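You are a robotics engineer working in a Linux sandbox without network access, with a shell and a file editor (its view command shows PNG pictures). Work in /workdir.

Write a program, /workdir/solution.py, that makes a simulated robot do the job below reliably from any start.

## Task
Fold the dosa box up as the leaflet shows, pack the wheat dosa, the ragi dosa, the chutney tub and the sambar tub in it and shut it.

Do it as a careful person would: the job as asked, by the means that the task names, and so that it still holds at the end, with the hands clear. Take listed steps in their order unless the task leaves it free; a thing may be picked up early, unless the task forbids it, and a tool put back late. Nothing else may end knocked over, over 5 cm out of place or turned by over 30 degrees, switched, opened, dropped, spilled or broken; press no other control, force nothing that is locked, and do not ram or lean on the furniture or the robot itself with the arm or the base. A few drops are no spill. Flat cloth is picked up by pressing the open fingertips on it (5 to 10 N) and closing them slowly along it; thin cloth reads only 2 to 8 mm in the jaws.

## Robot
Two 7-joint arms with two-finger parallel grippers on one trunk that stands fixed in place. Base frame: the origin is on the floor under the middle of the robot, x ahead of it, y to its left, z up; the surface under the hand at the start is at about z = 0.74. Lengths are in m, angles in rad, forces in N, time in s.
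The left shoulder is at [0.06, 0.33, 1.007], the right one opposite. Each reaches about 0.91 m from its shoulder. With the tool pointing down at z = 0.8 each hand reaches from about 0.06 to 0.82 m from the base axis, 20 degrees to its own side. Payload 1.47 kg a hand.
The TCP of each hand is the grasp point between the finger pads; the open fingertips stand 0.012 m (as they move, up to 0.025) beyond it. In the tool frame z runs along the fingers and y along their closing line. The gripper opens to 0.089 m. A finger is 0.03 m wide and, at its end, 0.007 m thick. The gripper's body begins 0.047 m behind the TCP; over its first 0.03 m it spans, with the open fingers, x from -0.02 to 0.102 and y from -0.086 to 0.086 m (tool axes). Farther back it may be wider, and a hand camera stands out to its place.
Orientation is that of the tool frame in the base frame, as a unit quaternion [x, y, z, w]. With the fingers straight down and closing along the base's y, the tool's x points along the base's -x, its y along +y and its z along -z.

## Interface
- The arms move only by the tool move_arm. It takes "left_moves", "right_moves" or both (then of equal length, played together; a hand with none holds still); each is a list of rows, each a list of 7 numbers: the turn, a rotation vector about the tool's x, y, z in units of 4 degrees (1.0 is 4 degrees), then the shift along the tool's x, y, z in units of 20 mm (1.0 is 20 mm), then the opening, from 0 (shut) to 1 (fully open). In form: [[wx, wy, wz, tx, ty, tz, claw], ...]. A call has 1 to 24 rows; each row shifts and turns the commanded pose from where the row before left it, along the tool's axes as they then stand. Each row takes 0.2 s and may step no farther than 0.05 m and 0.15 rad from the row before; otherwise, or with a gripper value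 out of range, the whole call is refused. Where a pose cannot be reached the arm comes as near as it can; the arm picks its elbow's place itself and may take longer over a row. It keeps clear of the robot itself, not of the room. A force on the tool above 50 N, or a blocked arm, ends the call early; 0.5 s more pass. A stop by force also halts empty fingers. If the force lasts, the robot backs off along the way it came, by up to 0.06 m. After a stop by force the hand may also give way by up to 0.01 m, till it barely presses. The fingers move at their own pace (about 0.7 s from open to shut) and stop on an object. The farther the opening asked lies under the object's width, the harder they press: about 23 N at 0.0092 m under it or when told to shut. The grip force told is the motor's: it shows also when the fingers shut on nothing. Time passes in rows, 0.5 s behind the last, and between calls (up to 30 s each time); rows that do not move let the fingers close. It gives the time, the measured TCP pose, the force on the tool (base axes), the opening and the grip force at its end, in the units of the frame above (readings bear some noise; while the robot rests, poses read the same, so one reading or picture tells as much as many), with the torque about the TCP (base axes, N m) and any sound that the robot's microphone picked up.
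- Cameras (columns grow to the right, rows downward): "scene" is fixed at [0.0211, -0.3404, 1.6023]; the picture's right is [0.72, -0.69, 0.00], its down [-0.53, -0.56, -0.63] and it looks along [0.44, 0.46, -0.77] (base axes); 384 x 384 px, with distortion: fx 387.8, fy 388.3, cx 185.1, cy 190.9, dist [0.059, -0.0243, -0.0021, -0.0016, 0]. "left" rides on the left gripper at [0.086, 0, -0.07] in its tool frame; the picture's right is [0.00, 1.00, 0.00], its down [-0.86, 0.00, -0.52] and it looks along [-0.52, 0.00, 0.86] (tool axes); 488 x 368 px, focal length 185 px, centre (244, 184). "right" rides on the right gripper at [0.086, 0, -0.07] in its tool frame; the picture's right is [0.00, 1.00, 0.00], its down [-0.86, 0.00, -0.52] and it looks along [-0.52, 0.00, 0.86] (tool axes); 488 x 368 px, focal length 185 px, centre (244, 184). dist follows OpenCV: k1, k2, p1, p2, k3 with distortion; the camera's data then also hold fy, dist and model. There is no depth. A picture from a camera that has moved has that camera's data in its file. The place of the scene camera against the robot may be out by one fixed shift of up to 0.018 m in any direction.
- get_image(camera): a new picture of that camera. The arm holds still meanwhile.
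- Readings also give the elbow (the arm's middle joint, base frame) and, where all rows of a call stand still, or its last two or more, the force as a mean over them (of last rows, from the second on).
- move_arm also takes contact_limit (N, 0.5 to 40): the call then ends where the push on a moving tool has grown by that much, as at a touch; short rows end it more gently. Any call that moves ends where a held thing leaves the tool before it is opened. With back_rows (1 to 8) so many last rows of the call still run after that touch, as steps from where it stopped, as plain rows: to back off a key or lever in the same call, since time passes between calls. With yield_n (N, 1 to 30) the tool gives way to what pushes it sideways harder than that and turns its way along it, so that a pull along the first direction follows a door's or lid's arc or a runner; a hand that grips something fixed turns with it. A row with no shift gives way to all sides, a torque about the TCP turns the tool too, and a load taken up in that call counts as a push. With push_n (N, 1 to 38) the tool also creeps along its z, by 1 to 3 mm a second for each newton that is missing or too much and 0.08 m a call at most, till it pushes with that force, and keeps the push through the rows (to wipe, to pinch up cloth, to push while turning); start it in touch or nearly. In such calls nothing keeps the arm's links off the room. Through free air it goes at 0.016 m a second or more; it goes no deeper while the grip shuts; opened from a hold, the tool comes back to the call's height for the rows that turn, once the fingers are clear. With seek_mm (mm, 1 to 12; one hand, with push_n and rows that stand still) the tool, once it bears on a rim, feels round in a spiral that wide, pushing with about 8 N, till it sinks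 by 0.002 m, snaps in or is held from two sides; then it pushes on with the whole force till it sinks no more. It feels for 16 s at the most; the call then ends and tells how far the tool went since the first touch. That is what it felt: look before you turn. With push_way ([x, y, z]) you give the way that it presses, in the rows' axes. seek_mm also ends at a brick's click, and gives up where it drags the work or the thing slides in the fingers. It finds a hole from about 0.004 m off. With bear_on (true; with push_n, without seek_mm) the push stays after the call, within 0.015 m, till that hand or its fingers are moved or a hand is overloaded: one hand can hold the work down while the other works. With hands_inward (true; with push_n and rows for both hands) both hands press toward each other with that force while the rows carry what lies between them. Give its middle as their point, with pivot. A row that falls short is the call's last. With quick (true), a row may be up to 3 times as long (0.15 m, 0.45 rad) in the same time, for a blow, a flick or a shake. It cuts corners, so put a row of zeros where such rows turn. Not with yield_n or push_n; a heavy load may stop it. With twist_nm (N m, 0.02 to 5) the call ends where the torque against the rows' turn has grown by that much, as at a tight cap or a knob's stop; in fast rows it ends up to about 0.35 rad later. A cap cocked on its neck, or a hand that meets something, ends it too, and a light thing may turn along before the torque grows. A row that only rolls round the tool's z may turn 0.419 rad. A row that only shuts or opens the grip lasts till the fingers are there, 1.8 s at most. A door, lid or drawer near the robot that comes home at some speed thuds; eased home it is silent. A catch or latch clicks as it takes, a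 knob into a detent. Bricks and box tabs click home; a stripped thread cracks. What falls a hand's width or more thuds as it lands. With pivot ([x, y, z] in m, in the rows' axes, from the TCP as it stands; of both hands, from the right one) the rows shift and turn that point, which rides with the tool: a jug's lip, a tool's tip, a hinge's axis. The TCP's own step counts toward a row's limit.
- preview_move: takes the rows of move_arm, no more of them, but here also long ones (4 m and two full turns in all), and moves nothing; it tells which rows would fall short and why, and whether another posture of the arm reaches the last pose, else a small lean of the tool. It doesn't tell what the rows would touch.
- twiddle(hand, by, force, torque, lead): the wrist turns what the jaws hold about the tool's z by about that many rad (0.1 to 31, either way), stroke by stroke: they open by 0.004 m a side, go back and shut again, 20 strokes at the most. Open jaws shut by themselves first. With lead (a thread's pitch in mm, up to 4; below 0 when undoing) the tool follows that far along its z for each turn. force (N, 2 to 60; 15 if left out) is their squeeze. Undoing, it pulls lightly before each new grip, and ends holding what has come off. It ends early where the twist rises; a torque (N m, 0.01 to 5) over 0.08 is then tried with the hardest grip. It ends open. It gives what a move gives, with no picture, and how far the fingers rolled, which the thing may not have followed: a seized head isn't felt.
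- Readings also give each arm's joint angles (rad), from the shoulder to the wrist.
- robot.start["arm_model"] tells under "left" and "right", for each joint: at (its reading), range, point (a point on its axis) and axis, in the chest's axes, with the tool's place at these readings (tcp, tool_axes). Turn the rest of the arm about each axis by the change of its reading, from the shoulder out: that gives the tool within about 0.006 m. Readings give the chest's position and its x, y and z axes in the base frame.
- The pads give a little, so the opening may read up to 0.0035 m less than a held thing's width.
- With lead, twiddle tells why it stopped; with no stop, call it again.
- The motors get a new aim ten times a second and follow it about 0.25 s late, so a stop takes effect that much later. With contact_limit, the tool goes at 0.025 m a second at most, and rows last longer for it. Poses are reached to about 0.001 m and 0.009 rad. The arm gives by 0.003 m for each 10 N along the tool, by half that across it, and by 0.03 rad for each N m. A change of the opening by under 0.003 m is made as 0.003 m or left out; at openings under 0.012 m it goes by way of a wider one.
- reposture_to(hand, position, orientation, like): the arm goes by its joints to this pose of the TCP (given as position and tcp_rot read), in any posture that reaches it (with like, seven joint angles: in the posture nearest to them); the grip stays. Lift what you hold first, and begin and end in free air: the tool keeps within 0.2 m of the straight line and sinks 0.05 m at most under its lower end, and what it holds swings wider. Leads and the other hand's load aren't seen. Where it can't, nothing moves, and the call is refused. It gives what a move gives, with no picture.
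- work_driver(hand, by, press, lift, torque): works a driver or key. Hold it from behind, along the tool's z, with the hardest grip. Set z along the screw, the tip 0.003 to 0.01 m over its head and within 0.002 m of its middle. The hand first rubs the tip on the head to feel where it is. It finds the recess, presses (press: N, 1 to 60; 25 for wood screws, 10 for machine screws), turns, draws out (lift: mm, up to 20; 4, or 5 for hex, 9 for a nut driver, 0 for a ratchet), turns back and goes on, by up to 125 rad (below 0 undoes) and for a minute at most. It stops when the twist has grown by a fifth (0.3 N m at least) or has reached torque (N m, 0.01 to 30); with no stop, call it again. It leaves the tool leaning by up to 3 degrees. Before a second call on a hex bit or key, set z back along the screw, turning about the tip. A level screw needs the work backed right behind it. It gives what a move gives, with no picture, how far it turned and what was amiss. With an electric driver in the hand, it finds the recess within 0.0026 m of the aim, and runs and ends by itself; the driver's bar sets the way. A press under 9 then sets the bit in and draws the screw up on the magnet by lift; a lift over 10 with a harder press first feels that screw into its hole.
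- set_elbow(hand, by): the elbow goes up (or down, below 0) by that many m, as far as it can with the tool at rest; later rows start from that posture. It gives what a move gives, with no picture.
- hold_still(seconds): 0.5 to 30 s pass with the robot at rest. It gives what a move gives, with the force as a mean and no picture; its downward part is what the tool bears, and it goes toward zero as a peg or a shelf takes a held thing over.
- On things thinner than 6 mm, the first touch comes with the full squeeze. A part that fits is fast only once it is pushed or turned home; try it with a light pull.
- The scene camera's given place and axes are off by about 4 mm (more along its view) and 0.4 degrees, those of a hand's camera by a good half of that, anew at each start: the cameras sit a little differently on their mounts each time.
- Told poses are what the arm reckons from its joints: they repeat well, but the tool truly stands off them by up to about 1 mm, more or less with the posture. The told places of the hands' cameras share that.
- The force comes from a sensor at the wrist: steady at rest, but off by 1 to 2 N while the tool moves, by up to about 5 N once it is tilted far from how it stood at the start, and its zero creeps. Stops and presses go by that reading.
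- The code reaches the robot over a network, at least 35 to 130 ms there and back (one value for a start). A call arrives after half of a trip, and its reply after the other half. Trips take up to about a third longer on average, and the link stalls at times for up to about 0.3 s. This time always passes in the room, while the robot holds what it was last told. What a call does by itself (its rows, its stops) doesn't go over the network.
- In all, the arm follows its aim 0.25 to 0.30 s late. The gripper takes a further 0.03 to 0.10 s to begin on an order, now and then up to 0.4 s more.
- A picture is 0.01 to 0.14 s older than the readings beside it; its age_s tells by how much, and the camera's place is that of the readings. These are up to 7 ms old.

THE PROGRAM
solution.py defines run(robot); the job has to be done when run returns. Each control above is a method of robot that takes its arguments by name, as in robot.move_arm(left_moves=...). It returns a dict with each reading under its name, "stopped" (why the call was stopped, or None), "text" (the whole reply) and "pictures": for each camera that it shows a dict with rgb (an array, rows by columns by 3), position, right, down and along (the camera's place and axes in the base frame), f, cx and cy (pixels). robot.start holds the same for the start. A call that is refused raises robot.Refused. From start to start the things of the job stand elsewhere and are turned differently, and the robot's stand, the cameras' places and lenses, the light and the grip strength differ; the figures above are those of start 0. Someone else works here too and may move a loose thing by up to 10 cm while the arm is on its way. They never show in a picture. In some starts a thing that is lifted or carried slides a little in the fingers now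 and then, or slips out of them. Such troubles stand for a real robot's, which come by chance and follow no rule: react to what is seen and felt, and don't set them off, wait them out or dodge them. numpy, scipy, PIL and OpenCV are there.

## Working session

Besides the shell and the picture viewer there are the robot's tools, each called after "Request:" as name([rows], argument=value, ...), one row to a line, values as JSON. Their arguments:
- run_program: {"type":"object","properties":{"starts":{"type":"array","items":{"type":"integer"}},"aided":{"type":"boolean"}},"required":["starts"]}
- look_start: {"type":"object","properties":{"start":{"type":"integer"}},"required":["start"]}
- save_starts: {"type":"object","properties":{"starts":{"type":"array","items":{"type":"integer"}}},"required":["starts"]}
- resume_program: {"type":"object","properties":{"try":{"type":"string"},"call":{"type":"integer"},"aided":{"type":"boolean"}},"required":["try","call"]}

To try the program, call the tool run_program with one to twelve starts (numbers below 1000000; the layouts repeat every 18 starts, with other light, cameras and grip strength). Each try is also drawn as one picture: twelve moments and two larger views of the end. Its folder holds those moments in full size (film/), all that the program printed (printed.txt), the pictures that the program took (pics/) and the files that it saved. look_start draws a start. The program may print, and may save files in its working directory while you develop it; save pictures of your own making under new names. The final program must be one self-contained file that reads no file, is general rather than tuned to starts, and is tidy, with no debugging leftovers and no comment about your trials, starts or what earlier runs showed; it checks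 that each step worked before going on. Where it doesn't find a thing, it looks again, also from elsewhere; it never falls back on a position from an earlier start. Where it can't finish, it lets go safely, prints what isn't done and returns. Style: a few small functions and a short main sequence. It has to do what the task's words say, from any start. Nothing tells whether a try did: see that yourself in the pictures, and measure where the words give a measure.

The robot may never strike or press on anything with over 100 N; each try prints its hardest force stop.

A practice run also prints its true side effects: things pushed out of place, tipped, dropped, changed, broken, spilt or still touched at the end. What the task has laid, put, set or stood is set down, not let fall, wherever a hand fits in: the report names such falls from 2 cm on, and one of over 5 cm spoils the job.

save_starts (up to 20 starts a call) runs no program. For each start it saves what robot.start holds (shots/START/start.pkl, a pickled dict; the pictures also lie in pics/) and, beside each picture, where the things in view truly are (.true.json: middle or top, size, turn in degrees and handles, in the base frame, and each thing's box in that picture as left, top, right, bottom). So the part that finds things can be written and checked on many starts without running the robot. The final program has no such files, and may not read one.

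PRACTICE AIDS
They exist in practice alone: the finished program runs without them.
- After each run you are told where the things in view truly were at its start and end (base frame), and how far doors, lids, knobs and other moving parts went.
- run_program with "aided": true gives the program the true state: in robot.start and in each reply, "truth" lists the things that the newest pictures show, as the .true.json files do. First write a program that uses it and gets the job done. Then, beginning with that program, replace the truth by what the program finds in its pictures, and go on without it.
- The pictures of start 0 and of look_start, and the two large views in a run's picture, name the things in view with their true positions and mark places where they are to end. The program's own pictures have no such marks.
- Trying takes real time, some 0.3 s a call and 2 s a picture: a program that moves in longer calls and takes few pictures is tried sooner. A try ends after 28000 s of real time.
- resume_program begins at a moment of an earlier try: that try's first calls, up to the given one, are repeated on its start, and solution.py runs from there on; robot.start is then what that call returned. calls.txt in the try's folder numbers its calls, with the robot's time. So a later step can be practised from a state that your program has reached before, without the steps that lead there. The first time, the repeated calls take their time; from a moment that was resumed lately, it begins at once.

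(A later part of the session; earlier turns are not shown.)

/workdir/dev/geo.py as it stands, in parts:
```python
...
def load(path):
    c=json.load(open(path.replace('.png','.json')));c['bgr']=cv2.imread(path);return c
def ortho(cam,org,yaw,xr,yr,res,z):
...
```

View /workdir/runs/002_start0/film.png

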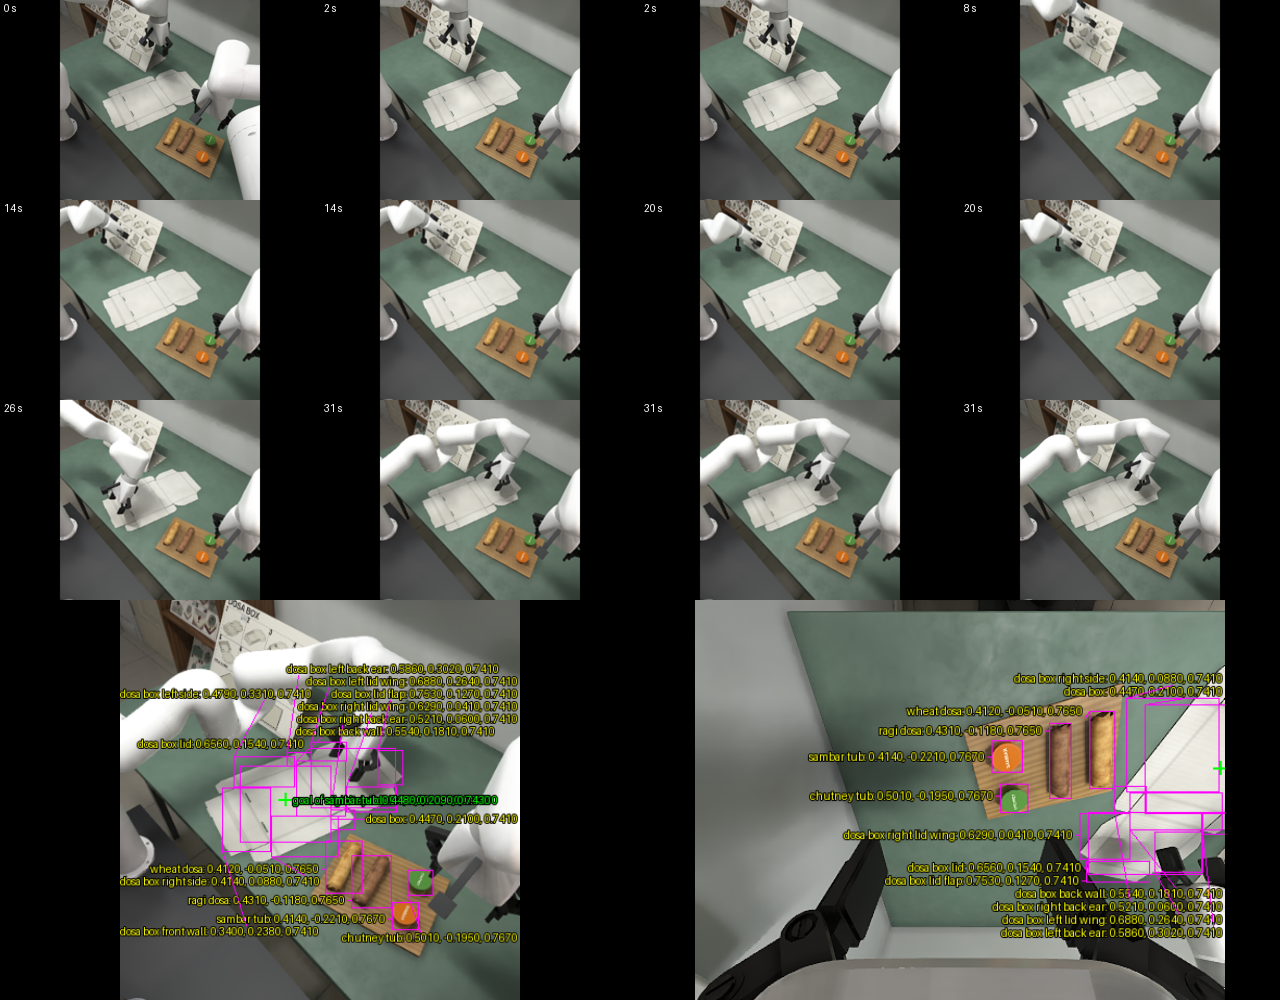

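```bash
cd /workdir/dev && python3 -c "
from geo import *
import glob
fs=sorted(glob.glob('../runs/002_start0/pics/*_left.png'))[1:]
ims=[cv2.rotate(cv2.imread(f),cv2.ROTATE_180) for f in fs]
cv2.imwrite('/tmp/l_a.png',np.vstack([np.hstack(ims[r*3:r*3+3]) for r in range(3)]))
for f in fs: print(f,load(f)['position'])
"
```

```text
../runs/002_start0/pics/005_left.png [0.5357, 0.4292, 0.987]
../runs/002_start0/pics/008_left.png [0.5327, 0.5275, 0.9871]
../runs/002_start0/pics/010_left.png [0.5277, 0.6273, 0.9865]
../runs/002_start0/pics/012_left.png [0.5247, 0.673, 0.986]
../runs/002_start0/pics/014_left.png [0.5005, 0.6716, 0.9066]
../runs/002_start0/pics/017_left.png [0.5049, 0.574, 0.9063]
../runs/002_start0/pics/019_left.png [0.5104, 0.4735, 0.907]
../runs/002_start0/pics/021_left.png [0.5151, 0.3736, 0.9072]
../runs/002_start0/pics/023_left.png [0.4911, 0.4228, 0.8371]
../runs/002_start0/pics/026_left.png [0.4812, 0.6234, 0.8369]
../runs/002_start0/pics/030_left.png [0.2559, 0.2057, 0.9605]
../runs/002_start0/pics/032_left.png [0.3758, 0.1735, 0.9599]
../runs/002_start0/pics/034_left.png [0.5054, 0.139, 0.9594]
../runs/002_start0/pics/036_left.png [0.5454, 0.1288, 0.9597]
../runs/002_start0/pics/039_left.png [0.5459, 0.1282, 0.9596]
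```

View /tmp/l_a.png

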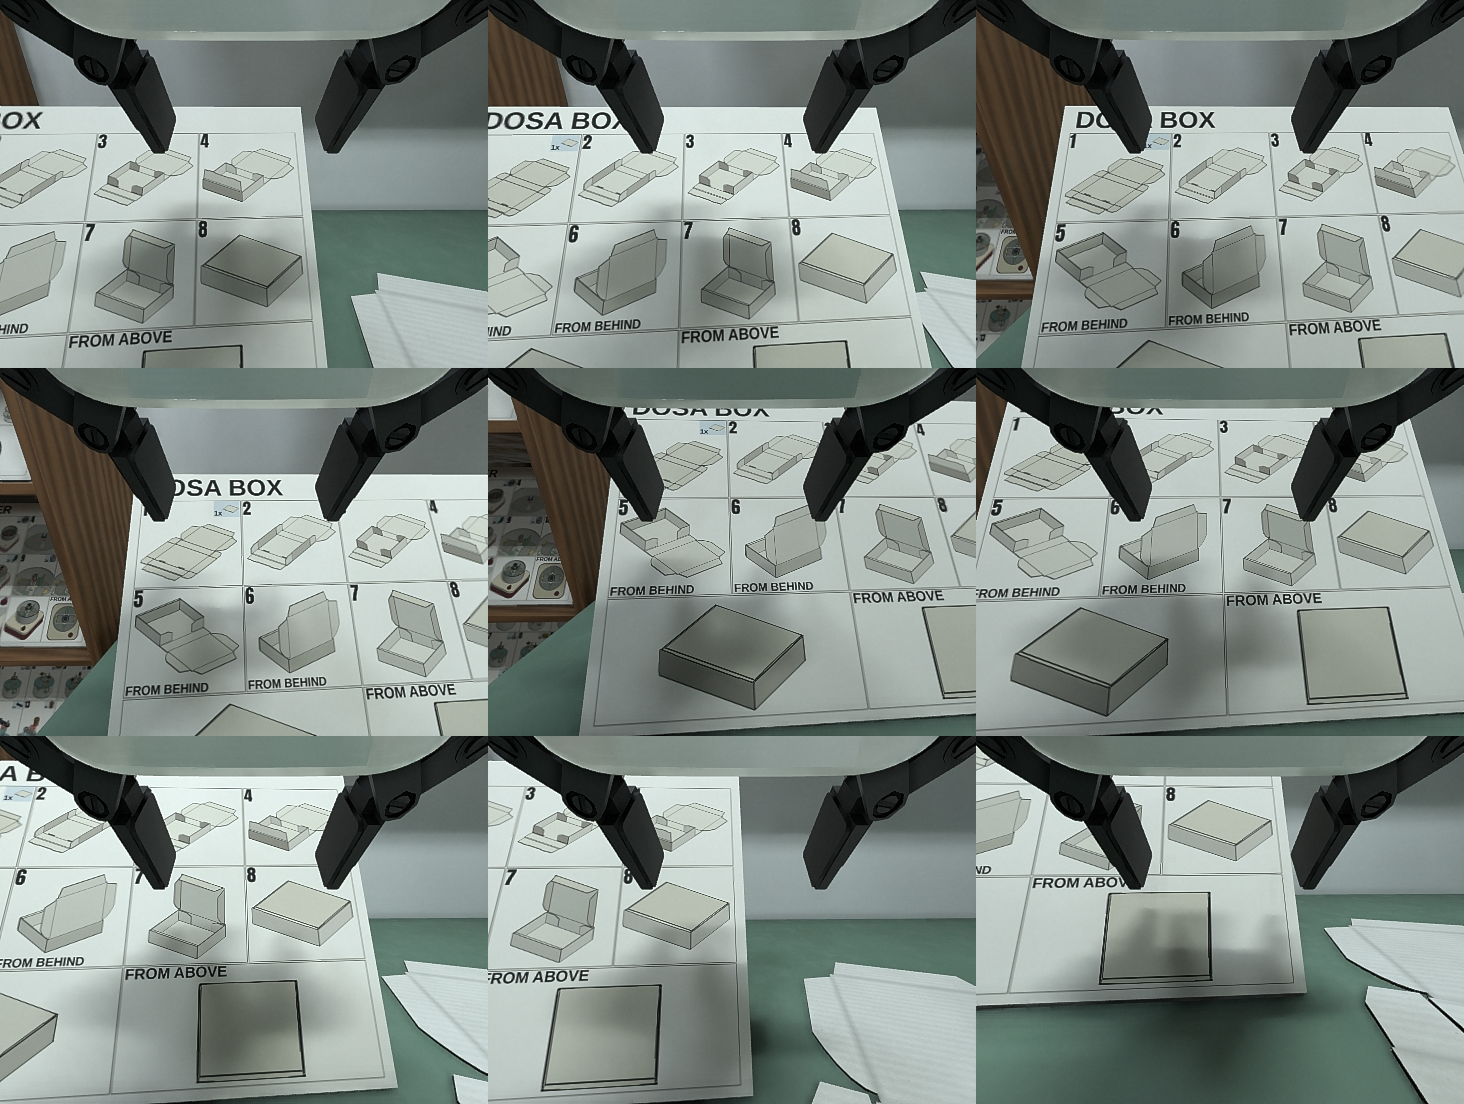

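```bash
cd /workdir/dev && python3 -c "
from geo import *
def crop(n,x0,y0,x1,y1):
    im=cv2.rotate(cv2.imread(f'../runs/002_start0/pics/{n}_left.png'),cv2.ROTATE_180)
    return cv2.resize(im[y0:y1,x0:x1],(440,400),interpolation=cv2.INTER_CUBIC)
a=[crop('008',85,130,195,230),crop('008',192,130,302,230),crop('005',195,125,305,225),crop('012',128,220,245,325),crop('012',245,215,355,315),crop('008',195,222,305,325)]
cv2.imwrite('/tmp/l_b.png',np.vstack([np.hstack(a[:3]),np.hstack(a[3:])]))
ims=[]
yaw=np.radians(-15)
acc=0;wt=0
for n in ['030','032','034','036']:
    c=load(f'../runs/002_start0/pics/{n}_left.png')
    o=ortho(c,[0.447,0.21],yaw,(-0.22,0.37),(-0.17,0.17),0.0004,0.743)
    cv2.imwrite(f'/tmp/o_{n}.png',o);ims.append(o)
cv2.imwrite('/tmp/o.png',np.hstack([ims[1][:,:700],ims[3][:,700:]]))
"
```

```text
(no output)
```

View /tmp/l_b.png

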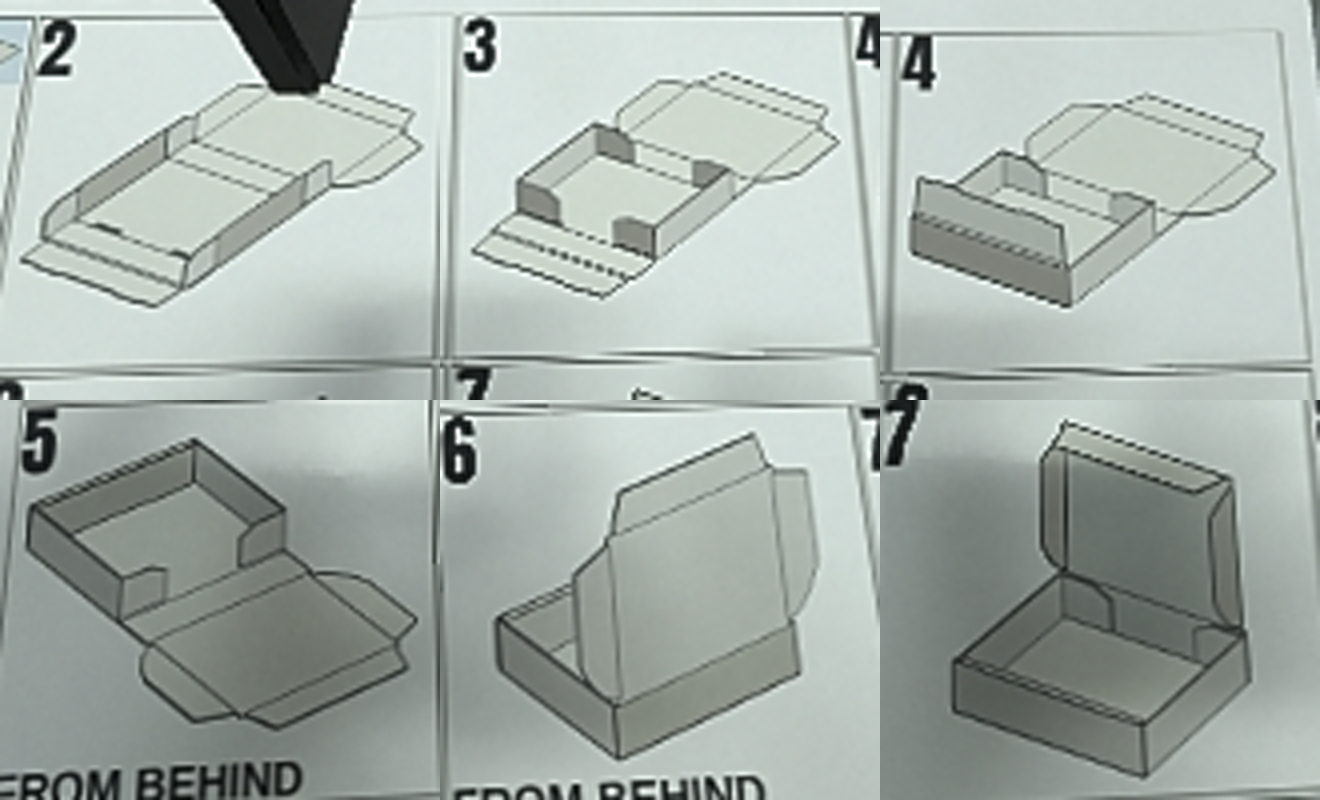

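View /tmp/o.png

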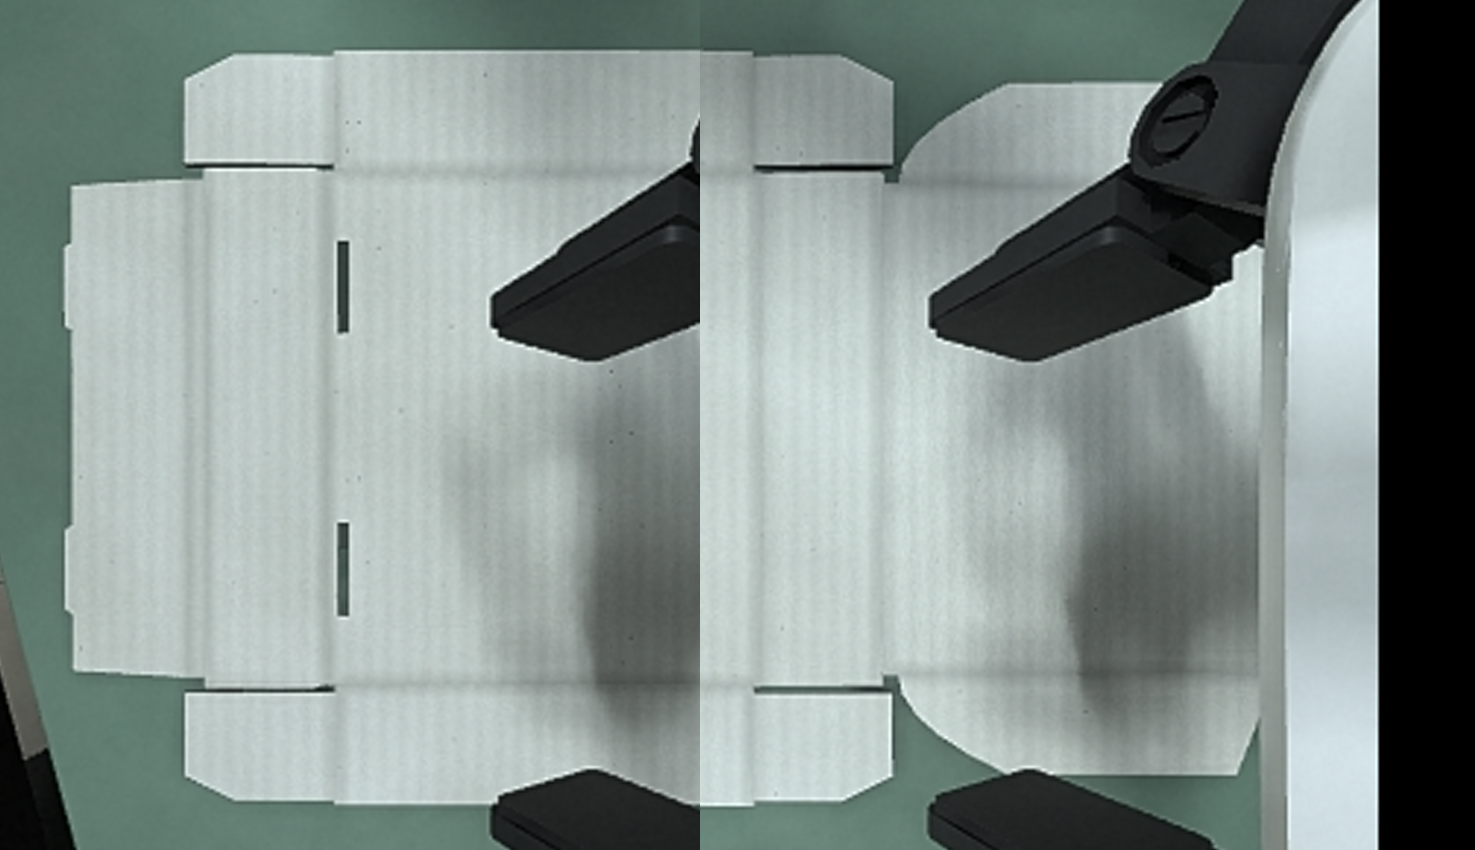

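```bash
cd /workdir
cat > dev/motion.py <<'EOF'
import time
import numpy as np
import cv2
from scipy.spatial.transform import Rotation as Rot

SIDES = ("left", "right")
FULL = 0.089
TABLE = 0.74


def unit(v):
    v = np.asarray(v, float)
    return v / np.linalg.norm(v)


def rot(axis, deg):
    return Rot.from_rotvec(unit(axis) * np.radians(deg)).as_matrix()


X, Y, Z = np.eye(3)
DOWN = np.diag([-1.0, 1.0, -1.0])


def tip(w):
    y = 0.035465 - (0.0887 - w) / 2
    return 0.012 + np.sqrt(0.055 ** 2 - y * y) - 0.042039


STD = ("time", "left_", "right_", "chest", "stops so far", "taken", "left joints allow", "right joints allow")


class Arms:
    def __init__(self, robot):
        self.robot = robot
        self.last = robot.start
        self.cmd = {}
        self.n = 0
        for s in SIDES:
            self.cmd[s] = [*self.pose(s), self.last[s + "_grip_width"]]

    def pose(self, s):
        return (np.array(self.last[s + "_position"], float),
                Rot.from_quat(self.last[s + "_tcp_rot"]).as_matrix())

    def force(self, s):
        return np.array(self.last[s + "_ft_force"])

    def sync(self, *sides):
        for s in sides or SIDES:
            self.cmd[s][:2] = self.pose(s)

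    def call(self, name, **kw):
        self.last = getattr(self.robot, name)(**kw)
        self.n += 1
        odd = [l for l in self.last["text"].split("\n") if not l.startswith(STD)]
        if odd and name != "get_image":
            print("   #%d" % self.n, " | ".join(odd)[:400])
        return self.last

    def move(self, left=None, right=None, step=0.04, turn=0.14, **kw):
        paths = {s: p for s, p in zip(SIDES, (left, right)) if p}
        cur = {s: list(self.cmd[s]) for s in paths}
        dense = {s: [] for s in paths}
        for k in range(max(len(p) for p in paths.values())):
            goal = {}
            n = 1
            for s, p in paths.items():
                w = p[min(k, len(p) - 1)]
                goal[s] = [cur[s][i] if i >= len(w) or w[i] is None else w[i] for i in range(3)]
                goal[s][0] = np.array(goal[s][0], float)
                ang = Rot.from_matrix(cur[s][1].T @ goal[s][1]).magnitude()
                n = max(n, int(np.ceil(max(np.linalg.norm(goal[s][0] - cur[s][0]) / step, ang / turn) - 1e-6)))
            for s in paths:
                rv = Rot.from_matrix(cur[s][1].T @ goal[s][1]).as_rotvec()
                for i in range(1, n + 1):
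                    t = i / n
                    dense[s].append([cur[s][0] + t * (goal[s][0] - cur[s][0]),
                                     cur[s][1] @ Rot.from_rotvec(rv * t).as_matrix(),
                                     cur[s][2] + t * (goal[s][2] - cur[s][2])])
                cur[s] = goal[s]
        total = len(next(iter(dense.values())))
        for a in range(0, total, 24):
            args = {}
            for s in paths:
                p, r, _ = self.cmd[s]
                rows = []
                for q, t, g in dense[s][a:a + 24]:
                    rows.append([*map(float, np.degrees(Rot.from_matrix(r.T @ t).as_rotvec()) / 4),
                                 *map(float, r.T @ (q - p) / 0.02), float(np.clip(g / FULL, 0, 1))])
                    p, r = q, t
                args[s + "_moves"] = rows
                self.cmd[s] = [p, r, g]
            self.call("move_arm", **args, **kw)
            if self.last["stopped"] or "short" in self.last["text"]:
                self.sync(*paths)
                return self.last["stopped"] or "short"
        return None

    def go(self, s, *way, **kw):
        return self.move(**{s: list(way)}, **kw)

    def look(self, cam):
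        return self.call("get_image", camera=cam)["pictures"][cam]

    def rep(self, s, tag=""):
        p, r = self.pose(s)
        print("#%d" % self.n, tag, s[0], "p", np.round(p, 4), "err", np.round((p - self.cmd[s][0]) * 1000, 1),
              np.round(np.degrees(Rot.from_matrix(self.cmd[s][1].T @ r).as_rotvec()), 1), "F", self.force(s),
              "w", self.last[s + "_grip_width"], self.last[s + "_gripper_force"])

    def truth(self, cam="scene", show=True):
        if cam:
            self.look(cam)
        t = self.last["truth"]
        t = t["things"] if isinstance(t, dict) else t
        T = {x["name"].replace("dosa box ", ""): x for x in t}
        if show:
            b = T.get("dosa box")
            print("   truth", (b["centre"], b["yaw"], b["tilt"]) if b else None,
                  {k: v["now"] for k, v in sorted(T.items()) if "now" in v and abs(v["now"]) > 0.5})
        return T
EOF
cat > dev/t2.py <<'EOF'

def run(robot):
    A = Arms(robot)
    print(type(robot.start['truth']), str(robot.start['truth'])[:200])
    T = A.truth(None)
    c = np.array(T['dosa box']['centre']); B = rot(Z, T['dosa box']['yaw'] + 90)
    P = lambda u, v, z: np.array([c[0], c[1], TABLE]) + B @ [u, v, z]
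    A.go('left', ([0.45, 0.3, 1.0], rot(Z, 80) @ DOWN))
    R = B @ rot(Z, 180) @ DOWN
    A.go('left', (P(0, 0.23, 0.08), R)); A.rep('left'); print(A.last['left_joint angles'], A.last['left_elbow'])
    for v, ws in ((0.23, (0.089, 0.07, 0.05, 0.03, 0.0)), (0.0, (0.0, 0.089))):
        for w in ws:
            A.go('left', (P(0, v, 0.04), R, w), (), (), ()); A.rep('left', 'above')
            A.go('left', (P(0, v, tip(w) + 0.008), R, w)); A.rep('left', 'near')
            A.go('left', (P(0, v, tip(w) - 0.008), R, w), step=0.001, contact_limit=3)
            A.rep('left', 'touch w=%.3f tipz=%.4f' % (w, A.pose('left')[0][2] - tip(w)))
            if v == 0 and w > 0.08: break
            A.go('left', (P(0, v, 0.04), R, w))
    p = A.cmd['left'][0]
    for d in (0.001, 0.002, 0.003):
        A.go('left', (p - Z * d,), (), ()); A.rep('left', 'press')
    p = A.cmd['left'][0]
    A.go('left', (p + 0.03 * Y,), step=0.005); A.rep('left', 'drag'); A.truth()
    A.go('left', (None, rot(Z, 15) @ R), turn=0.04); A.rep('left', 'turn'); A.truth()
EOF
cat dev/motion.py dev/t2.py > solution.py
```

```text
(no output)
```

Request:
run_program(starts=[0], aided=true)

```text
start 0: the program ran to its end; ended at 52 s after 36 calls; force stops 0; side effects: dosa box is still touched; picture: runs/003_start0/film.png
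truly, at the start (base frame, m): dosa box middle [0.447, 0.21, 0.741], turned -105.0 degrees; wheat dosa middle [0.412, -0.051, 0.765], turned -161.0 degrees; dosa box inside top [0.448, 0.209, 0.743], turned -105.0 degrees; ragi dosa middle [0.431, -0.118, 0.765], turned -166.0 degrees; chutney tub middle [0.501, -0.195, 0.767], turned -164.0 degrees; sambar tub middle [0.414, -0.221, 0.767], turned -164.0 degrees; dosa box left back ear middle [0.586, 0.302, 0.741], turned to 0.0 degrees (shut 90.0, open 0.0); dosa box back wall middle [0.554, 0.181, 0.741], turned to -0.0 degrees (shut 90.0, open 0.0); dosa box left lid wing middle [0.688, 0.264, 0.741], turned to 0.0 degrees (shut 90.0, open 0.0); dosa box lid middle [0.656, 0.154, 0.741], turned to 0.0 degrees (shut 90.0, open 0.0); dosa box left side middle [0.479, 0.331, 0.741], turned to 0.0 degrees (shut 90.0, open 0.0); parts board middle [0.438, -0.141, 0.745], turned -164.0 degrees; dosa box right back ear middle [0.521, 0.06, 0.741], turned to 0.0 degrees (shut 90.0, open 0.0); dosa box lid flap middle [0.753, 0.127, 0.741], turned to 0.0 degrees (shut 90.0, open 0.0); dosa box right lid wing middle [0.629, 0.041, 0.741], turned to 0.0 degrees (shut 90.0, open 0.0); dosa box right side middle [0.414, 0.088, 0.741], turned to 0.0 degrees (shut 90.0, open 0.0)
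truly, at the end (base frame, m): dosa box middle [0.449, 0.232, 0.741], turned -106.0 degrees; wheat dosa middle [0.412, -0.051, 0.765], turned -161.0 degrees; dosa box inside top [0.45, 0.232, 0.743], turned -106.0 degrees; ragi dosa middle [0.431, -0.118, 0.765], turned -166.0 degrees; chutney tub middle [0.501, -0.195, 0.767], turned -164.0 degrees; sambar tub middle [0.414, -0.221, 0.767], turned -164.0 degrees; dosa box front wall middle [0.342, 0.263, 0.742], turned to 0.0 degrees (shut 90.0, open 0.0); dosa box back wall middle [0.555, 0.202, 0.742], turned to 0.0 degrees (shut 90.0, open 0.0); dosa box left side middle [0.483, 0.353, 0.742], turned to 0.0 degrees (shut 90.0, open 0.0); dosa box right side middle [0.414, 0.111, 0.742], turned to 0.0 degrees (shut 90.0, open 0.0); dosa box wall top middle [0.316, 0.27, 0.742], turned to -0.0 degrees (shut 90.0, open 0.0); dosa box left front ear middle [0.375, 0.384, 0.742], turned to 0.0 degrees (shut 90.0, open 0.0); dosa box inner wall middle [0.29, 0.277, 0.742], turned to -0.0 degrees (shut 90.0, open 0.0); dosa box left back ear middle [0.589, 0.323, 0.742], turned to 0.0 degrees (shut 90.0, open 0.0); dosa box right front ear middle [0.306, 0.142, 0.742], turned to 0.0 degrees (shut 90.0, open 0.0); dosa box right back ear middle [0.52, 0.082, 0.742], turned to 0.0 degrees (shut 90.0, open 0.0)
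truly, parts that move: dosa box left back ear turns from 90 (shut) to 0 (open) degrees: 0 at the start, 0 to 0 on the way, 0 at the end; dosa box back wall turns from 90 (shut) to 0 (open) degrees: -0 at the start, -0 to -0 on the way, 0 at the end; dosa box left lid wing turns from 90 (shut) to 0 (open) degrees: 0 at the start, 0 to 0 on the way, 0 at the end; dosa box lid turns from 90 (shut) to 0 (open) degrees: 0 at the start, 0 to 0 on the way, 0 at the end; dosa box left side turns from 90 (shut) to 0 (open) degrees: 0 at the start, 0 to 0 on the way, 0 at the end; dosa box right back ear turns from 90 (shut) to 0 (open) degrees: 0 at the start, 0 to 0 on the way, 0 at the end; dosa box lid flap turns from 90 (shut) to 0 (open) degrees: 0 at the start, 0 to 0 on the way, 0 at the end; dosa box right lid wing turns from 90 (shut) to 0 (open) degrees: 0 at the start, 0 to 0 on the way, 0 at the end
.1] F [-0.4 -0.1 -0.2] w 0.0301 0.1
#16 near l p [0.5069 0.4323 0.7721] err [ 0.4  0.1 -0.5] [ 0.   0.  -0.1] F [-0.3 -0.1 -0.1] w 0.0301 0.0
   #17 stopped in row 10 (left hand): the force on the tool changed by as much as was asked; the commanded pose now lies on the row's line, as far along as the tool got
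#17 touch w=0.030 tipz=0.7405 l p [0.5067 0.4327 0.7651] err [0. 0. 0.] [0. 0. 0.] F [ 0.1 -0.1  0.2] w 0.0301 0.1
#19 above l p [0.5065 0.4318 0.7799] err [-0.  -0.4 -0.1] [0.1 0.1 0.1] F [-0.1 -0.1 -0.3] w 0.0 19.0
#20 near l p [0.5069 0.4315 0.7723] err [ 0.4 -0.7  0.1] [ 0.1  0.1 -0.1] F [ 0.1 -0.1  0.1] w 0.0 19.0
   #21 stopped in row 10 (left hand): the force on the tool changed by as much as was asked; the commanded pose now lies on the row's line, as far along as the tool got
#21 touch w=0.000 tipz=0.7401 l p [0.5065 0.4322 0.7643] err [0. 0. 0.] [0. 0. 0.] F [ 0.  -0.2  0.1] w 0.0 19.0
#23 above l p [0.4465 0.2099 0.7809] err [-0.5 -0.1  0.9] [-0.2  0.   0.1] F [-0.1 -0.3  0. ] w 0.0 18.9
#24 near l p [0.4466 0.2098 0.7733] err [-0.4 -0.2  1.1] [-0.2  0.   0.2] F [ 0.2 -0.3  0.1] w 0.0 18.4
   #25 stopped in row 7 (left hand): the force on the tool changed by as much as was asked; the commanded pose now lies on the row's line, as far along as the tool got
#25 touch w=0.000 tipz=0.7432 l p [0.4463 0.2099 0.7674] err [0. 0. 0.] [0. 0. 0.] F [-0.1  0.3  0. ] w 0.0 18.5
#27 above l p [0.4469 0.2095 0.7799] err [-0.1 -0.5 -0.1] [0.  0.1 0.1] F [-0.1  0.2  0. ] w 0.0887 0.2
#28 near l p [0.4469 0.2097 0.7592] err [-0.1 -0.3 -0.7] [0.  0.1 0.1] F [-0.2  0.   0.1] w 0.0887 0.0
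   #29 stopped in row 6 (left hand): the force on the tool changed by as much as was asked; the commanded pose now lies on the row's line, as far along as the tool got
#29 touch w=0.089 tipz=0.7434 l p [0.4468 0.21   0.7553] err [0. 0. 0.] [0. 0. 0.] F [-0.4  0.   0.5] w 0.0887 0.0
#30 press l p [0.4469 0.21   0.7552] err [0.1 0.  0.9] [0. 0. 0.] F [-1.   0.5  2.8] w 0.0887 0.0
#31 press l p [0.4469 0.2099 0.7551] err [ 0.1 -0.1  1.8] [0. 0. 0.] F [-2.5  1.2  5.9] w 0.0893 0.0
#32 press l p [0.4469 0.2099 0.755 ] err [ 0.1 -0.1  2.7] [0. 0. 0.] F [-3.5  1.5  8.7] w 0.0893 0.4
#33 drag l p [0.449  0.2377 0.755 ] err [ 2.2 -2.3  2.7] [-0.3  0.   0.1] F [-1.1 -2.7  6.5] w 0.0893 0.6
   truth ([0.449, 0.232, 0.741], -106.0, 0) {}
#35 turn l p [0.4491 0.2395 0.755 ] err [ 2.3 -0.5  2.7] [-0.   0.   0.5] F [-0.2  0.2  6.5] w 0.0893 0.4
   truth ([0.449, 0.232, 0.741], -106.0, 0) {}
```

```bash
cd /workdir && grep -E "touch|^<|^\[" runs/003_start0/printed.txt | cut -c1-200; head -4 runs/003_start0/printed.txt | cut -c1-200; sed -n 1,6p runs/003_start0/calls.txt
```

```text
<class 'list'> [{'name': 'dosa box', 'centre': [0.447, 0.21, 0.741], 'size': [0.203, 0.173, 0.003], 'yaw': -105.0, 'tilt': 0, 'foot_top_z': [0.74, 0.743]}, {'name': 'wheat dosa', 'centre': [0.412, -0.
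[-0.733, 0.222, 0.51, 2.269, -0.168, 0.688, -0.363] [0.158, 0.3841, 1.2829]
#5 touch w=0.089 tipz=0.7405 l p [0.5068 0.4319 0.7524] err [0. 0. 0.] [0. 0. 0.] F [ 0.  -0.1  0.3] w 0.0887 0.1
#9 touch w=0.070 tipz=0.7402 l p [0.5063 0.4326 0.7586] err [0. 0. 0.] [0. 0. 0.] F [0.  0.2 0.3] w 0.0701 0.1
#13 touch w=0.050 tipz=0.7403 l p [0.5067 0.4315 0.7628] err [0. 0. 0.] [0. 0. 0.] F [-0.1 -0.2  0. ] w 0.0499 0.0
#17 touch w=0.030 tipz=0.7405 l p [0.5067 0.4327 0.7651] err [0. 0. 0.] [0. 0. 0.] F [ 0.1 -0.1  0.2] w 0.0301 0.1
#21 touch w=0.000 tipz=0.7401 l p [0.5065 0.4322 0.7643] err [0. 0. 0.] [0. 0. 0.] F [ 0.  -0.2  0.1] w 0.0 19.0
#25 touch w=0.000 tipz=0.7432 l p [0.4463 0.2099 0.7674] err [0. 0. 0.] [0. 0. 0.] F [-0.1  0.3  0. ] w 0.0 18.5
#29 touch w=0.089 tipz=0.7434 l p [0.4468 0.21   0.7553] err [0. 0. 0.] [0. 0. 0.] F [-0.4  0.   0.5] w 0.0887 0.0
<class 'list'> [{'name': 'dosa box', 'centre': [0.447, 0.21, 0.741], 'size': [0.203, 0.173, 0.003], 'yaw': -105.0, 'tilt': 0, 'foot_top_z': [0.74, 0.743]}, {'name': 'wheat dosa', 'centre': [0.412, -0.
   truth ([0.447, 0.21, 0.741], -105.0, 0) {}
#2  l p [0.507  0.4323 0.8193] err [ 0.5  0.1 -0.7] [-0.1  0.  -0.2] F [-0.4  0.   0. ] w 0.0887 0.0
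[-0.733, 0.222, 0.51, 2.269, -0.168, 0.688, -0.363] [0.158, 0.3841, 1.2829]
1 2.6 s move_arm
2 5.4 s move_arm
3 6.8 s move_arm
4 7.7 s move_arm
5 10.0 s move_arm
6 10.8 s move_arm
```

```bash
cd /workdir && ls runs/003_start0/film runs/003_start0/pics && python3 -c "
import cv2,glob
f=sorted(glob.glob('runs/003_start0/pics/*_scene.png'))[-1]
im=cv2.imread(f); cv2.imwrite('/tmp/a.png',cv2.resize(im[40:260,60:280],None,fx=4,fy=4,interpolation=cv2.INTER_CUBIC))"
```

```text
runs/003_start0/film:
00_0s.png
01_5s.png
02_11s.png
03_16s.png
04_22s.png
05_28s.png
06_39s.png
07_45s.png
08_50s.png
09_50s.png
10_52s.png
11_52s.png

runs/003_start0/pics:
000_left.json
000_left.png
000_right.json
000_right.png
000_scene.json
000_scene.png
043_scene.json
043_scene.png
045_scene.json
045_scene.png
```

View /tmp/a.png

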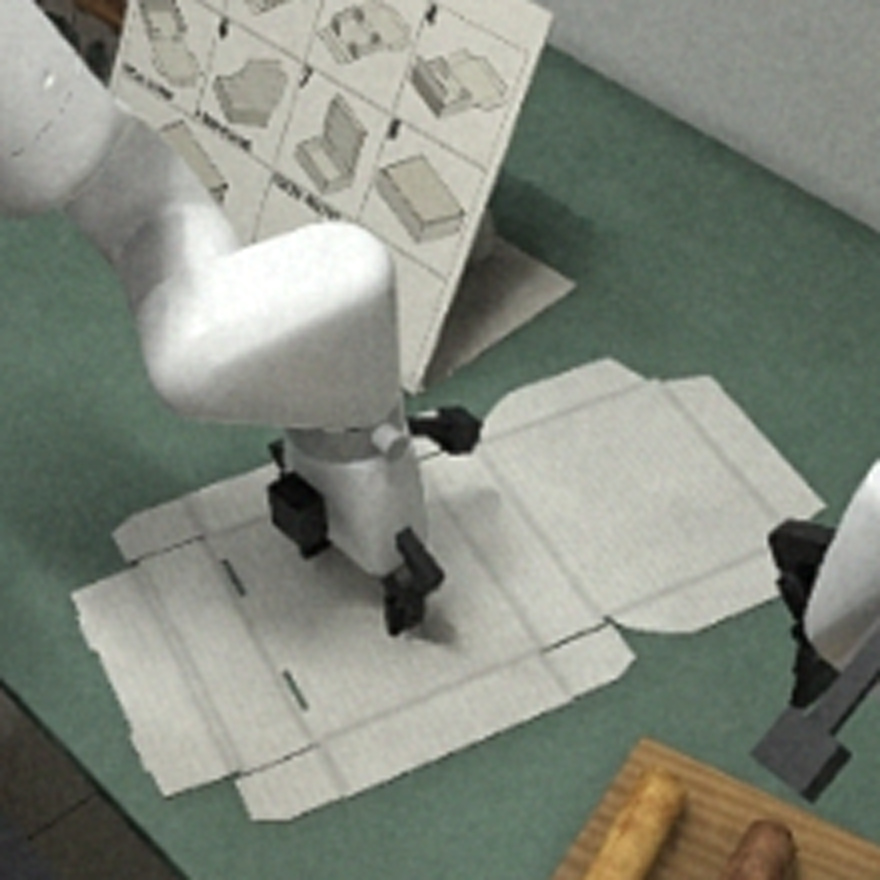

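```bash
cd /workdir
cat >> dev/motion.py <<'EOF'


def lowest(R, w):
    pts = [(x, s * (w / 2 + t), tip(w)) for x in (-0.015, 0.015) for s in (-1, 1) for t in (0, 0.007)]
    return min((R @ p)[2] for p in pts)
EOF
cat > dev/t3.py <<'EOF'

def run(robot):
    A = Arms(robot)
    T = A.truth(None)
    c = np.array(T['dosa box']['centre']); B = rot(Z, T['dosa box']['yaw'] + 90)
    P = lambda u, v, z: np.array([c[0], c[1], TABLE]) + B @ [u, v, z]
    A.go('left', ([0.42, 0.4, 0.95], rot(Z, 90) @ DOWN, 0))
    for a, b in ((0, 0), (25, 0), (0, 25)):
        R = rot(Z, 90) @ DOWN @ rot(Y, a) @ rot(X, b)
        p = np.array([0.42, 0.47, TABLE - lowest(R, 0)])
        A.go('left', (p + 0.03 * Z, R, 0), (p + 0.006 * Z,))
        A.go('left', (p - 0.008 * Z,), step=0.001, contact_limit=3)
        q = A.pose('left')[0]
        print('tilt', a, b, 'dz', round(q[2] - p[2], 4))
        A.go('left', (q - 0.004 * Z,), (), ())
        for d in (X, -X, Y, -Y):
            A.go('left', (A.cmd['left'][0] + 0.02 * d,), step=0.004)
            f = A.force('left'); print('   F', f, round(np.hypot(*f[:2]) / f[2], 2))
        A.go('left', (p + 0.05 * Z,))
    R = rot(B @ X, -20) @ B @ rot(Z, 90) @ DOWN
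    p = P(0, 0.03, 0.003 - lowest(R, 0.05))
    A.go('left', (p + 0.06 * Z, R, 0.05), (p + 0.005 * Z,))
    A.go('left', (p - 0.008 * Z,), step=0.001, contact_limit=3)
    A.go('left', (A.cmd['left'][0] - 0.005 * Z,), (), ()); A.rep('left', 'hold')
    w = FULL
    R = rot(B @ X, 5) @ B @ DOWN
    F = lambda v, z, R: P(0, v, z) - R @ [0, -w / 2, tip(w)]
    A.go('right', (F(-0.158, 0.06, R), R, w), (F(-0.158, 0.006, R),)); A.rep('right')
    A.go('right', (F(-0.158, -0.006, R),), step=0.001, contact_limit=3); A.rep('right')
    z0 = (A.pose('right')[0] - F(-0.158, 0, R))[2] + 0.0003
    print('z0', z0)
    A.go('right', (F(-0.158, z0, R),))
    A.go('right', (F(-0.14, z0, R),), step=0.001, contact_limit=4); A.rep('right', 'edge')
    v0 = -0.158 + (A.pose('right')[0] - F(-0.158, 0, R)) @ B @ Y
    print('v0', v0)
    L = 0.0485
    def arc(t):
        r = np.radians(t)
        return (F(v0 + 0.0012 + L * (1 - np.cos(r)), z0 + L * np.sin(r), R),)
    for t in (0, 3, 6, 10, 15, 20, 30):
        A.go('right', arc(t), (), ()); A.rep('right', 'arc %d' % t)
        if t in (6, 15, 30): A.truth()
EOF
cat dev/motion.py dev/t3.py > solution.py; sed -i 's/"taken", "left joints allow"/"taken", "stopped in row", "left joints allow"/' dev/motion.py; grep -n "STD =" dev/motion.py
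```

```text
29:STD = ("time", "left_", "right_", "chest", "stops so far", "taken", "stopped in row", "left joints allow", "right joints allow")
```

Request:
run_program(starts=[0], aided=true)

```text
start 0: the program ran to its end; ended at 66 s after 42 calls; force stops 0; side effects: none; picture: runs/004_start0/film.png
truly, at the start (base frame, m): dosa box middle [0.447, 0.21, 0.741], turned -105.0 degrees; wheat dosa middle [0.412, -0.051, 0.765], turned -161.0 degrees; dosa box inside top [0.448, 0.209, 0.743], turned -105.0 degrees; ragi dosa middle [0.431, -0.118, 0.765], turned -166.0 degrees; chutney tub middle [0.501, -0.195, 0.767], turned -164.0 degrees; sambar tub middle [0.414, -0.221, 0.767], turned -164.0 degrees; dosa box left back ear middle [0.586, 0.302, 0.741], turned to 0.0 degrees (shut 90.0, open 0.0); dosa box back wall middle [0.554, 0.181, 0.741], turned to -0.0 degrees (shut 90.0, open 0.0); dosa box left lid wing middle [0.688, 0.264, 0.741], turned to 0.0 degrees (shut 90.0, open 0.0); dosa box lid middle [0.656, 0.154, 0.741], turned to 0.0 degrees (shut 90.0, open 0.0); dosa box left side middle [0.479, 0.331, 0.741], turned to 0.0 degrees (shut 90.0, open 0.0); parts board middle [0.438, -0.141, 0.745], turned -164.0 degrees; dosa box right back ear middle [0.521, 0.06, 0.741], turned to 0.0 degrees (shut 90.0, open 0.0); dosa box lid flap middle [0.753, 0.127, 0.741], turned to 0.0 degrees (shut 90.0, open 0.0); dosa box right lid wing middle [0.629, 0.041, 0.741], turned to 0.0 degrees (shut 90.0, open 0.0); dosa box right side middle [0.414, 0.088, 0.741], turned to 0.0 degrees (shut 90.0, open 0.0)
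truly, at the end (base frame, m): dosa box middle [0.451, 0.219, 0.742], turned -105.0 degrees; wheat dosa middle [0.412, -0.051, 0.765], turned -161.0 degrees; dosa box inside top [0.453, 0.218, 0.743], turned -105.0 degrees; ragi dosa middle [0.431, -0.118, 0.765], turned -166.0 degrees; chutney tub middle [0.501, -0.195, 0.767], turned -164.0 degrees; sambar tub middle [0.414, -0.221, 0.767], turned -164.0 degrees; dosa box right side middle [0.418, 0.097, 0.742], turned to 1.2 degrees (shut 90.0, open 0.0); dosa box left side middle [0.484, 0.34, 0.742], turned to 0.0 degrees (shut 90.0, open 0.0); dosa box front wall middle [0.344, 0.248, 0.742], turned to 0.0 degrees (shut 90.0, open 0.0); dosa box back wall middle [0.558, 0.189, 0.741], turned to -0.0 degrees (shut 90.0, open 0.0); dosa box right front ear middle [0.309, 0.127, 0.742], turned to 0.0 degrees (shut 90.0, open 0.0); dosa box right back ear middle [0.524, 0.068, 0.742], turned to 0.0 degrees (shut 90.0, open 0.0); dosa box left back ear middle [0.59, 0.31, 0.742], turned to 0.0 degrees (shut 90.0, open 0.0); dosa box inner wall middle [0.292, 0.262, 0.742], turned to -0.0 degrees (shut 90.0, open 0.0); dosa box lid middle [0.66, 0.161, 0.741], turned to 0.0 degrees (shut 90.0, open 0.0); dosa box right lid wing middle [0.632, 0.049, 0.742], turned to 0.0 degrees (shut 90.0, open 0.0)
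truly, parts that move: dosa box left back ear turns from 90 (shut) to 0 (open) degrees: 0 at the start, 0 to 0 on the way, 0 at the end; dosa box back wall turns from 90 (shut) to 0 (open) degrees: -0 at the start, -0 to -0 on the way, -0 at the end; dosa box left lid wing turns from 90 (shut) to 0 (open) degrees: 0 at the start, 0 to 0 on the way, 0 at the end; dosa box lid turns from 90 (shut) to 0 (open) degrees: 0 at the start, 0 to 0 on the way, 0 at the end; dosa box left side turns from 90 (shut) to 0 (open) degrees: 0 at the start, 0 to 0 on the way, 0 at the end; dosa box right back ear turns from 90 (shut) to 0 (open) degrees: 0 at the start, 0 to 0 on the way, 0 at the end; dosa box lid flap turns from 90 (shut) to 0 (open) degrees: 0 at the start, 0 to 0 on the way, 0 at the end; dosa box right lid wing turns from 90 (shut) to 0 (open) degrees: 0 at the start, 0 to 0 on the way, 0 at the end
ed pose now lies on the row's line, as far along as the tool got
tilt 0 0 dz 0.0002
   F [-6.9 -1.7 11.8] 0.6
   F [ 3.5 -0.7  5.9] 0.6
   F [-1.  -5.8 10.4] 0.57
   F [-1.1  4.6  8. ] 0.59
   #11 stopped in row 8 (left hand): the force on the tool changed by as much as was asked; the commanded pose now lies on the row's line, as far along as the tool got
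tilt 25 0 dz 0.0002
   F [-6.5  0.7 10.4] 0.63
   F [ 4.2 -0.1  7. ] 0.6
   F [ 0.2 -6.7 10.6] 0.63
   F [-0.8  4.2  7.6] 0.56
   #19 stopped in row 10 (left hand): the force on the tool changed by as much as was asked; the commanded pose now lies on the row's line, as far along as the tool got
tilt 0 25 dz -0.0009
   F [-10.1  -0.7  16.6] 0.61
   F [ 4.8 -0.7  8.4] 0.58
   F [-1.5 -9.2 15.9] 0.59
   F [-1.   5.6  9.5] 0.6
   #27 stopped in row 7 (left hand): the force on the tool changed by as much as was asked; the commanded pose now lies on the row's line, as far along as the tool got
#28 hold l p [0.4557 0.2381 0.7693] err [ 0.7 -0.2  4.2] [0.  0.2 0. ] F [-2.3 -1.5 11.9] w 0.0508 2.4
#29  r p [0.4178 0.0991 0.7608] err [ 0.5 -0.1 -0.9] [-0.1 -0.   0.2] F [-0.2 -0.3  0.2] w 0.0887 0.1
   #30 stopped in row 7 (right hand): the force on the tool changed by as much as was asked; the commanded pose now lies on the row's line, as far along as the tool got
#30  r p [0.4178 0.0995 0.7566] err [0. 0. 0.] [0. 0. 0.] F [ 0.1 -0.4  0.5] w 0.0887 0.1
z0 0.001194272344036051
#32 edge r p [0.4213 0.1162 0.7565] err [-0.7 -0.4 -0.4] [0. 0. 0.] F [-0.7 -2.5  0.5] w 0.0887 0.1
v0 -0.14055140161340593
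#33 arc 0 r p [0.4217 0.1166 0.7565] err [-0.4 -0.6 -0.4] [0. 0. 0.] F [-1.1 -2.2  0.3] w 0.0887 0.2
#34 arc 3 r p [0.4217 0.1171 0.759 ] err [-0.5 -0.2 -0.4] [-0.  -0.1 -0. ] F [-0.2 -1.3 -0.2] w 0.0887 0.3
#35 arc 6 r p [0.4219 0.1177 0.7616] err [-0.3  0.2 -0.4] [-0.  -0.1 -0. ] F [ 0.2 -0.1  0. ] w 0.0887 0.1
   truth ([0.451, 0.219, 0.741], -105.0, 0) {'right side': 1.2}
#37 arc 10 r p [0.4219 0.1174 0.7647] err [-0.4 -0.5 -0.6] [-0.  -0.1 -0. ] F [ 0.3 -0.4  0. ] w 0.0887 0.0
#38 arc 15 r p [0.4226 0.1185 0.769 ] err [ 0.  -0.3 -0.5] [-0.  -0.1 -0. ] F [ 0.2 -0.4  0.2] w 0.0887 0.1
   truth ([0.451, 0.219, 0.741], -105.0, 0) {'right side': 1.2}
#40 arc 20 r p [0.4223 0.1196 0.7728] err [-0.6 -0.4 -0.7] [-0.  -0.1 -0. ] F [ 0.  -0.1  0. ] w 0.0887 0.0
#41 arc 30 r p [0.4233 0.1223 0.7789] err [-0.5 -1.2 -2.2] [0.4 0.1 0. ] F [ 0.3 -1.6 -5.1] w 0.088 0.2
   truth ([0.451, 0.219, 0.742], -105.0, 0) {'right side': 1.2}
```

```bash
cd /workdir && grep -v "the force on the tool changed" $(ls -d runs/* | tail -1)/printed.txt | cut -c1-220 | head -32
```

```text
   truth ([0.447, 0.21, 0.741], -105.0, 0) {}
tilt 0 0 dz 0.0002
   F [-6.9 -1.7 11.8] 0.6
   F [ 3.5 -0.7  5.9] 0.6
   F [-1.  -5.8 10.4] 0.57
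   F [-1.1  4.6  8. ] 0.59
tilt 25 0 dz 0.0002
   F [-6.5  0.7 10.4] 0.63
   F [ 4.2 -0.1  7. ] 0.6
   F [ 0.2 -6.7 10.6] 0.63
   F [-0.8  4.2  7.6] 0.56
tilt 0 25 dz -0.0009
   F [-10.1  -0.7  16.6] 0.61
   F [ 4.8 -0.7  8.4] 0.58
   F [-1.5 -9.2 15.9] 0.59
   F [-1.   5.6  9.5] 0.6
#28 hold l p [0.4557 0.2381 0.7693] err [ 0.7 -0.2  4.2] [0.  0.2 0. ] F [-2.3 -1.5 11.9] w 0.0508 2.4
#29  r p [0.4178 0.0991 0.7608] err [ 0.5 -0.1 -0.9] [-0.1 -0.   0.2] F [-0.2 -0.3  0.2] w 0.0887 0.1
#30  r p [0.4178 0.0995 0.7566] err [0. 0. 0.] [0. 0. 0.] F [ 0.1 -0.4  0.5] w 0.0887 0.1
z0 0.001194272344036051
#32 edge r p [0.4213 0.1162 0.7565] err [-0.7 -0.4 -0.4] [0. 0. 0.] F [-0.7 -2.5  0.5] w 0.0887 0.1
v0 -0.14055140161340593
#33 arc 0 r p [0.4217 0.1166 0.7565] err [-0.4 -0.6 -0.4] [0. 0. 0.] F [-1.1 -2.2  0.3] w 0.0887 0.2
#34 arc 3 r p [0.4217 0.1171 0.759 ] err [-0.5 -0.2 -0.4] [-0.  -0.1 -0. ] F [-0.2 -1.3 -0.2] w 0.0887 0.3
#35 arc 6 r p [0.4219 0.1177 0.7616] err [-0.3  0.2 -0.4] [-0.  -0.1 -0. ] F [ 0.2 -0.1  0. ] w 0.0887 0.1
   truth ([0.451, 0.219, 0.741], -105.0, 0) {'right side': 1.2}
#37 arc 10 r p [0.4219 0.1174 0.7647] err [-0.4 -0.5 -0.6] [-0.  -0.1 -0. ] F [ 0.3 -0.4  0. ] w 0.0887 0.0
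#38 arc 15 r p [0.4226 0.1185 0.769 ] err [ 0.  -0.3 -0.5] [-0.  -0.1 -0. ] F [ 0.2 -0.4  0.2] w 0.0887 0.1
   truth ([0.451, 0.219, 0.741], -105.0, 0) {'right side': 1.2}
#40 arc 20 r p [0.4223 0.1196 0.7728] err [-0.6 -0.4 -0.7] [-0.  -0.1 -0. ] F [ 0.  -0.1  0. ] w 0.0887 0.0
#41 arc 30 r p [0.4233 0.1223 0.7789] err [-0.5 -1.2 -2.2] [0.4 0.1 0. ] F [ 0.3 -1.6 -5.1] w 0.088 0.2
   truth ([0.451, 0.219, 0.742], -105.0, 0) {'right side': 1.2}
```

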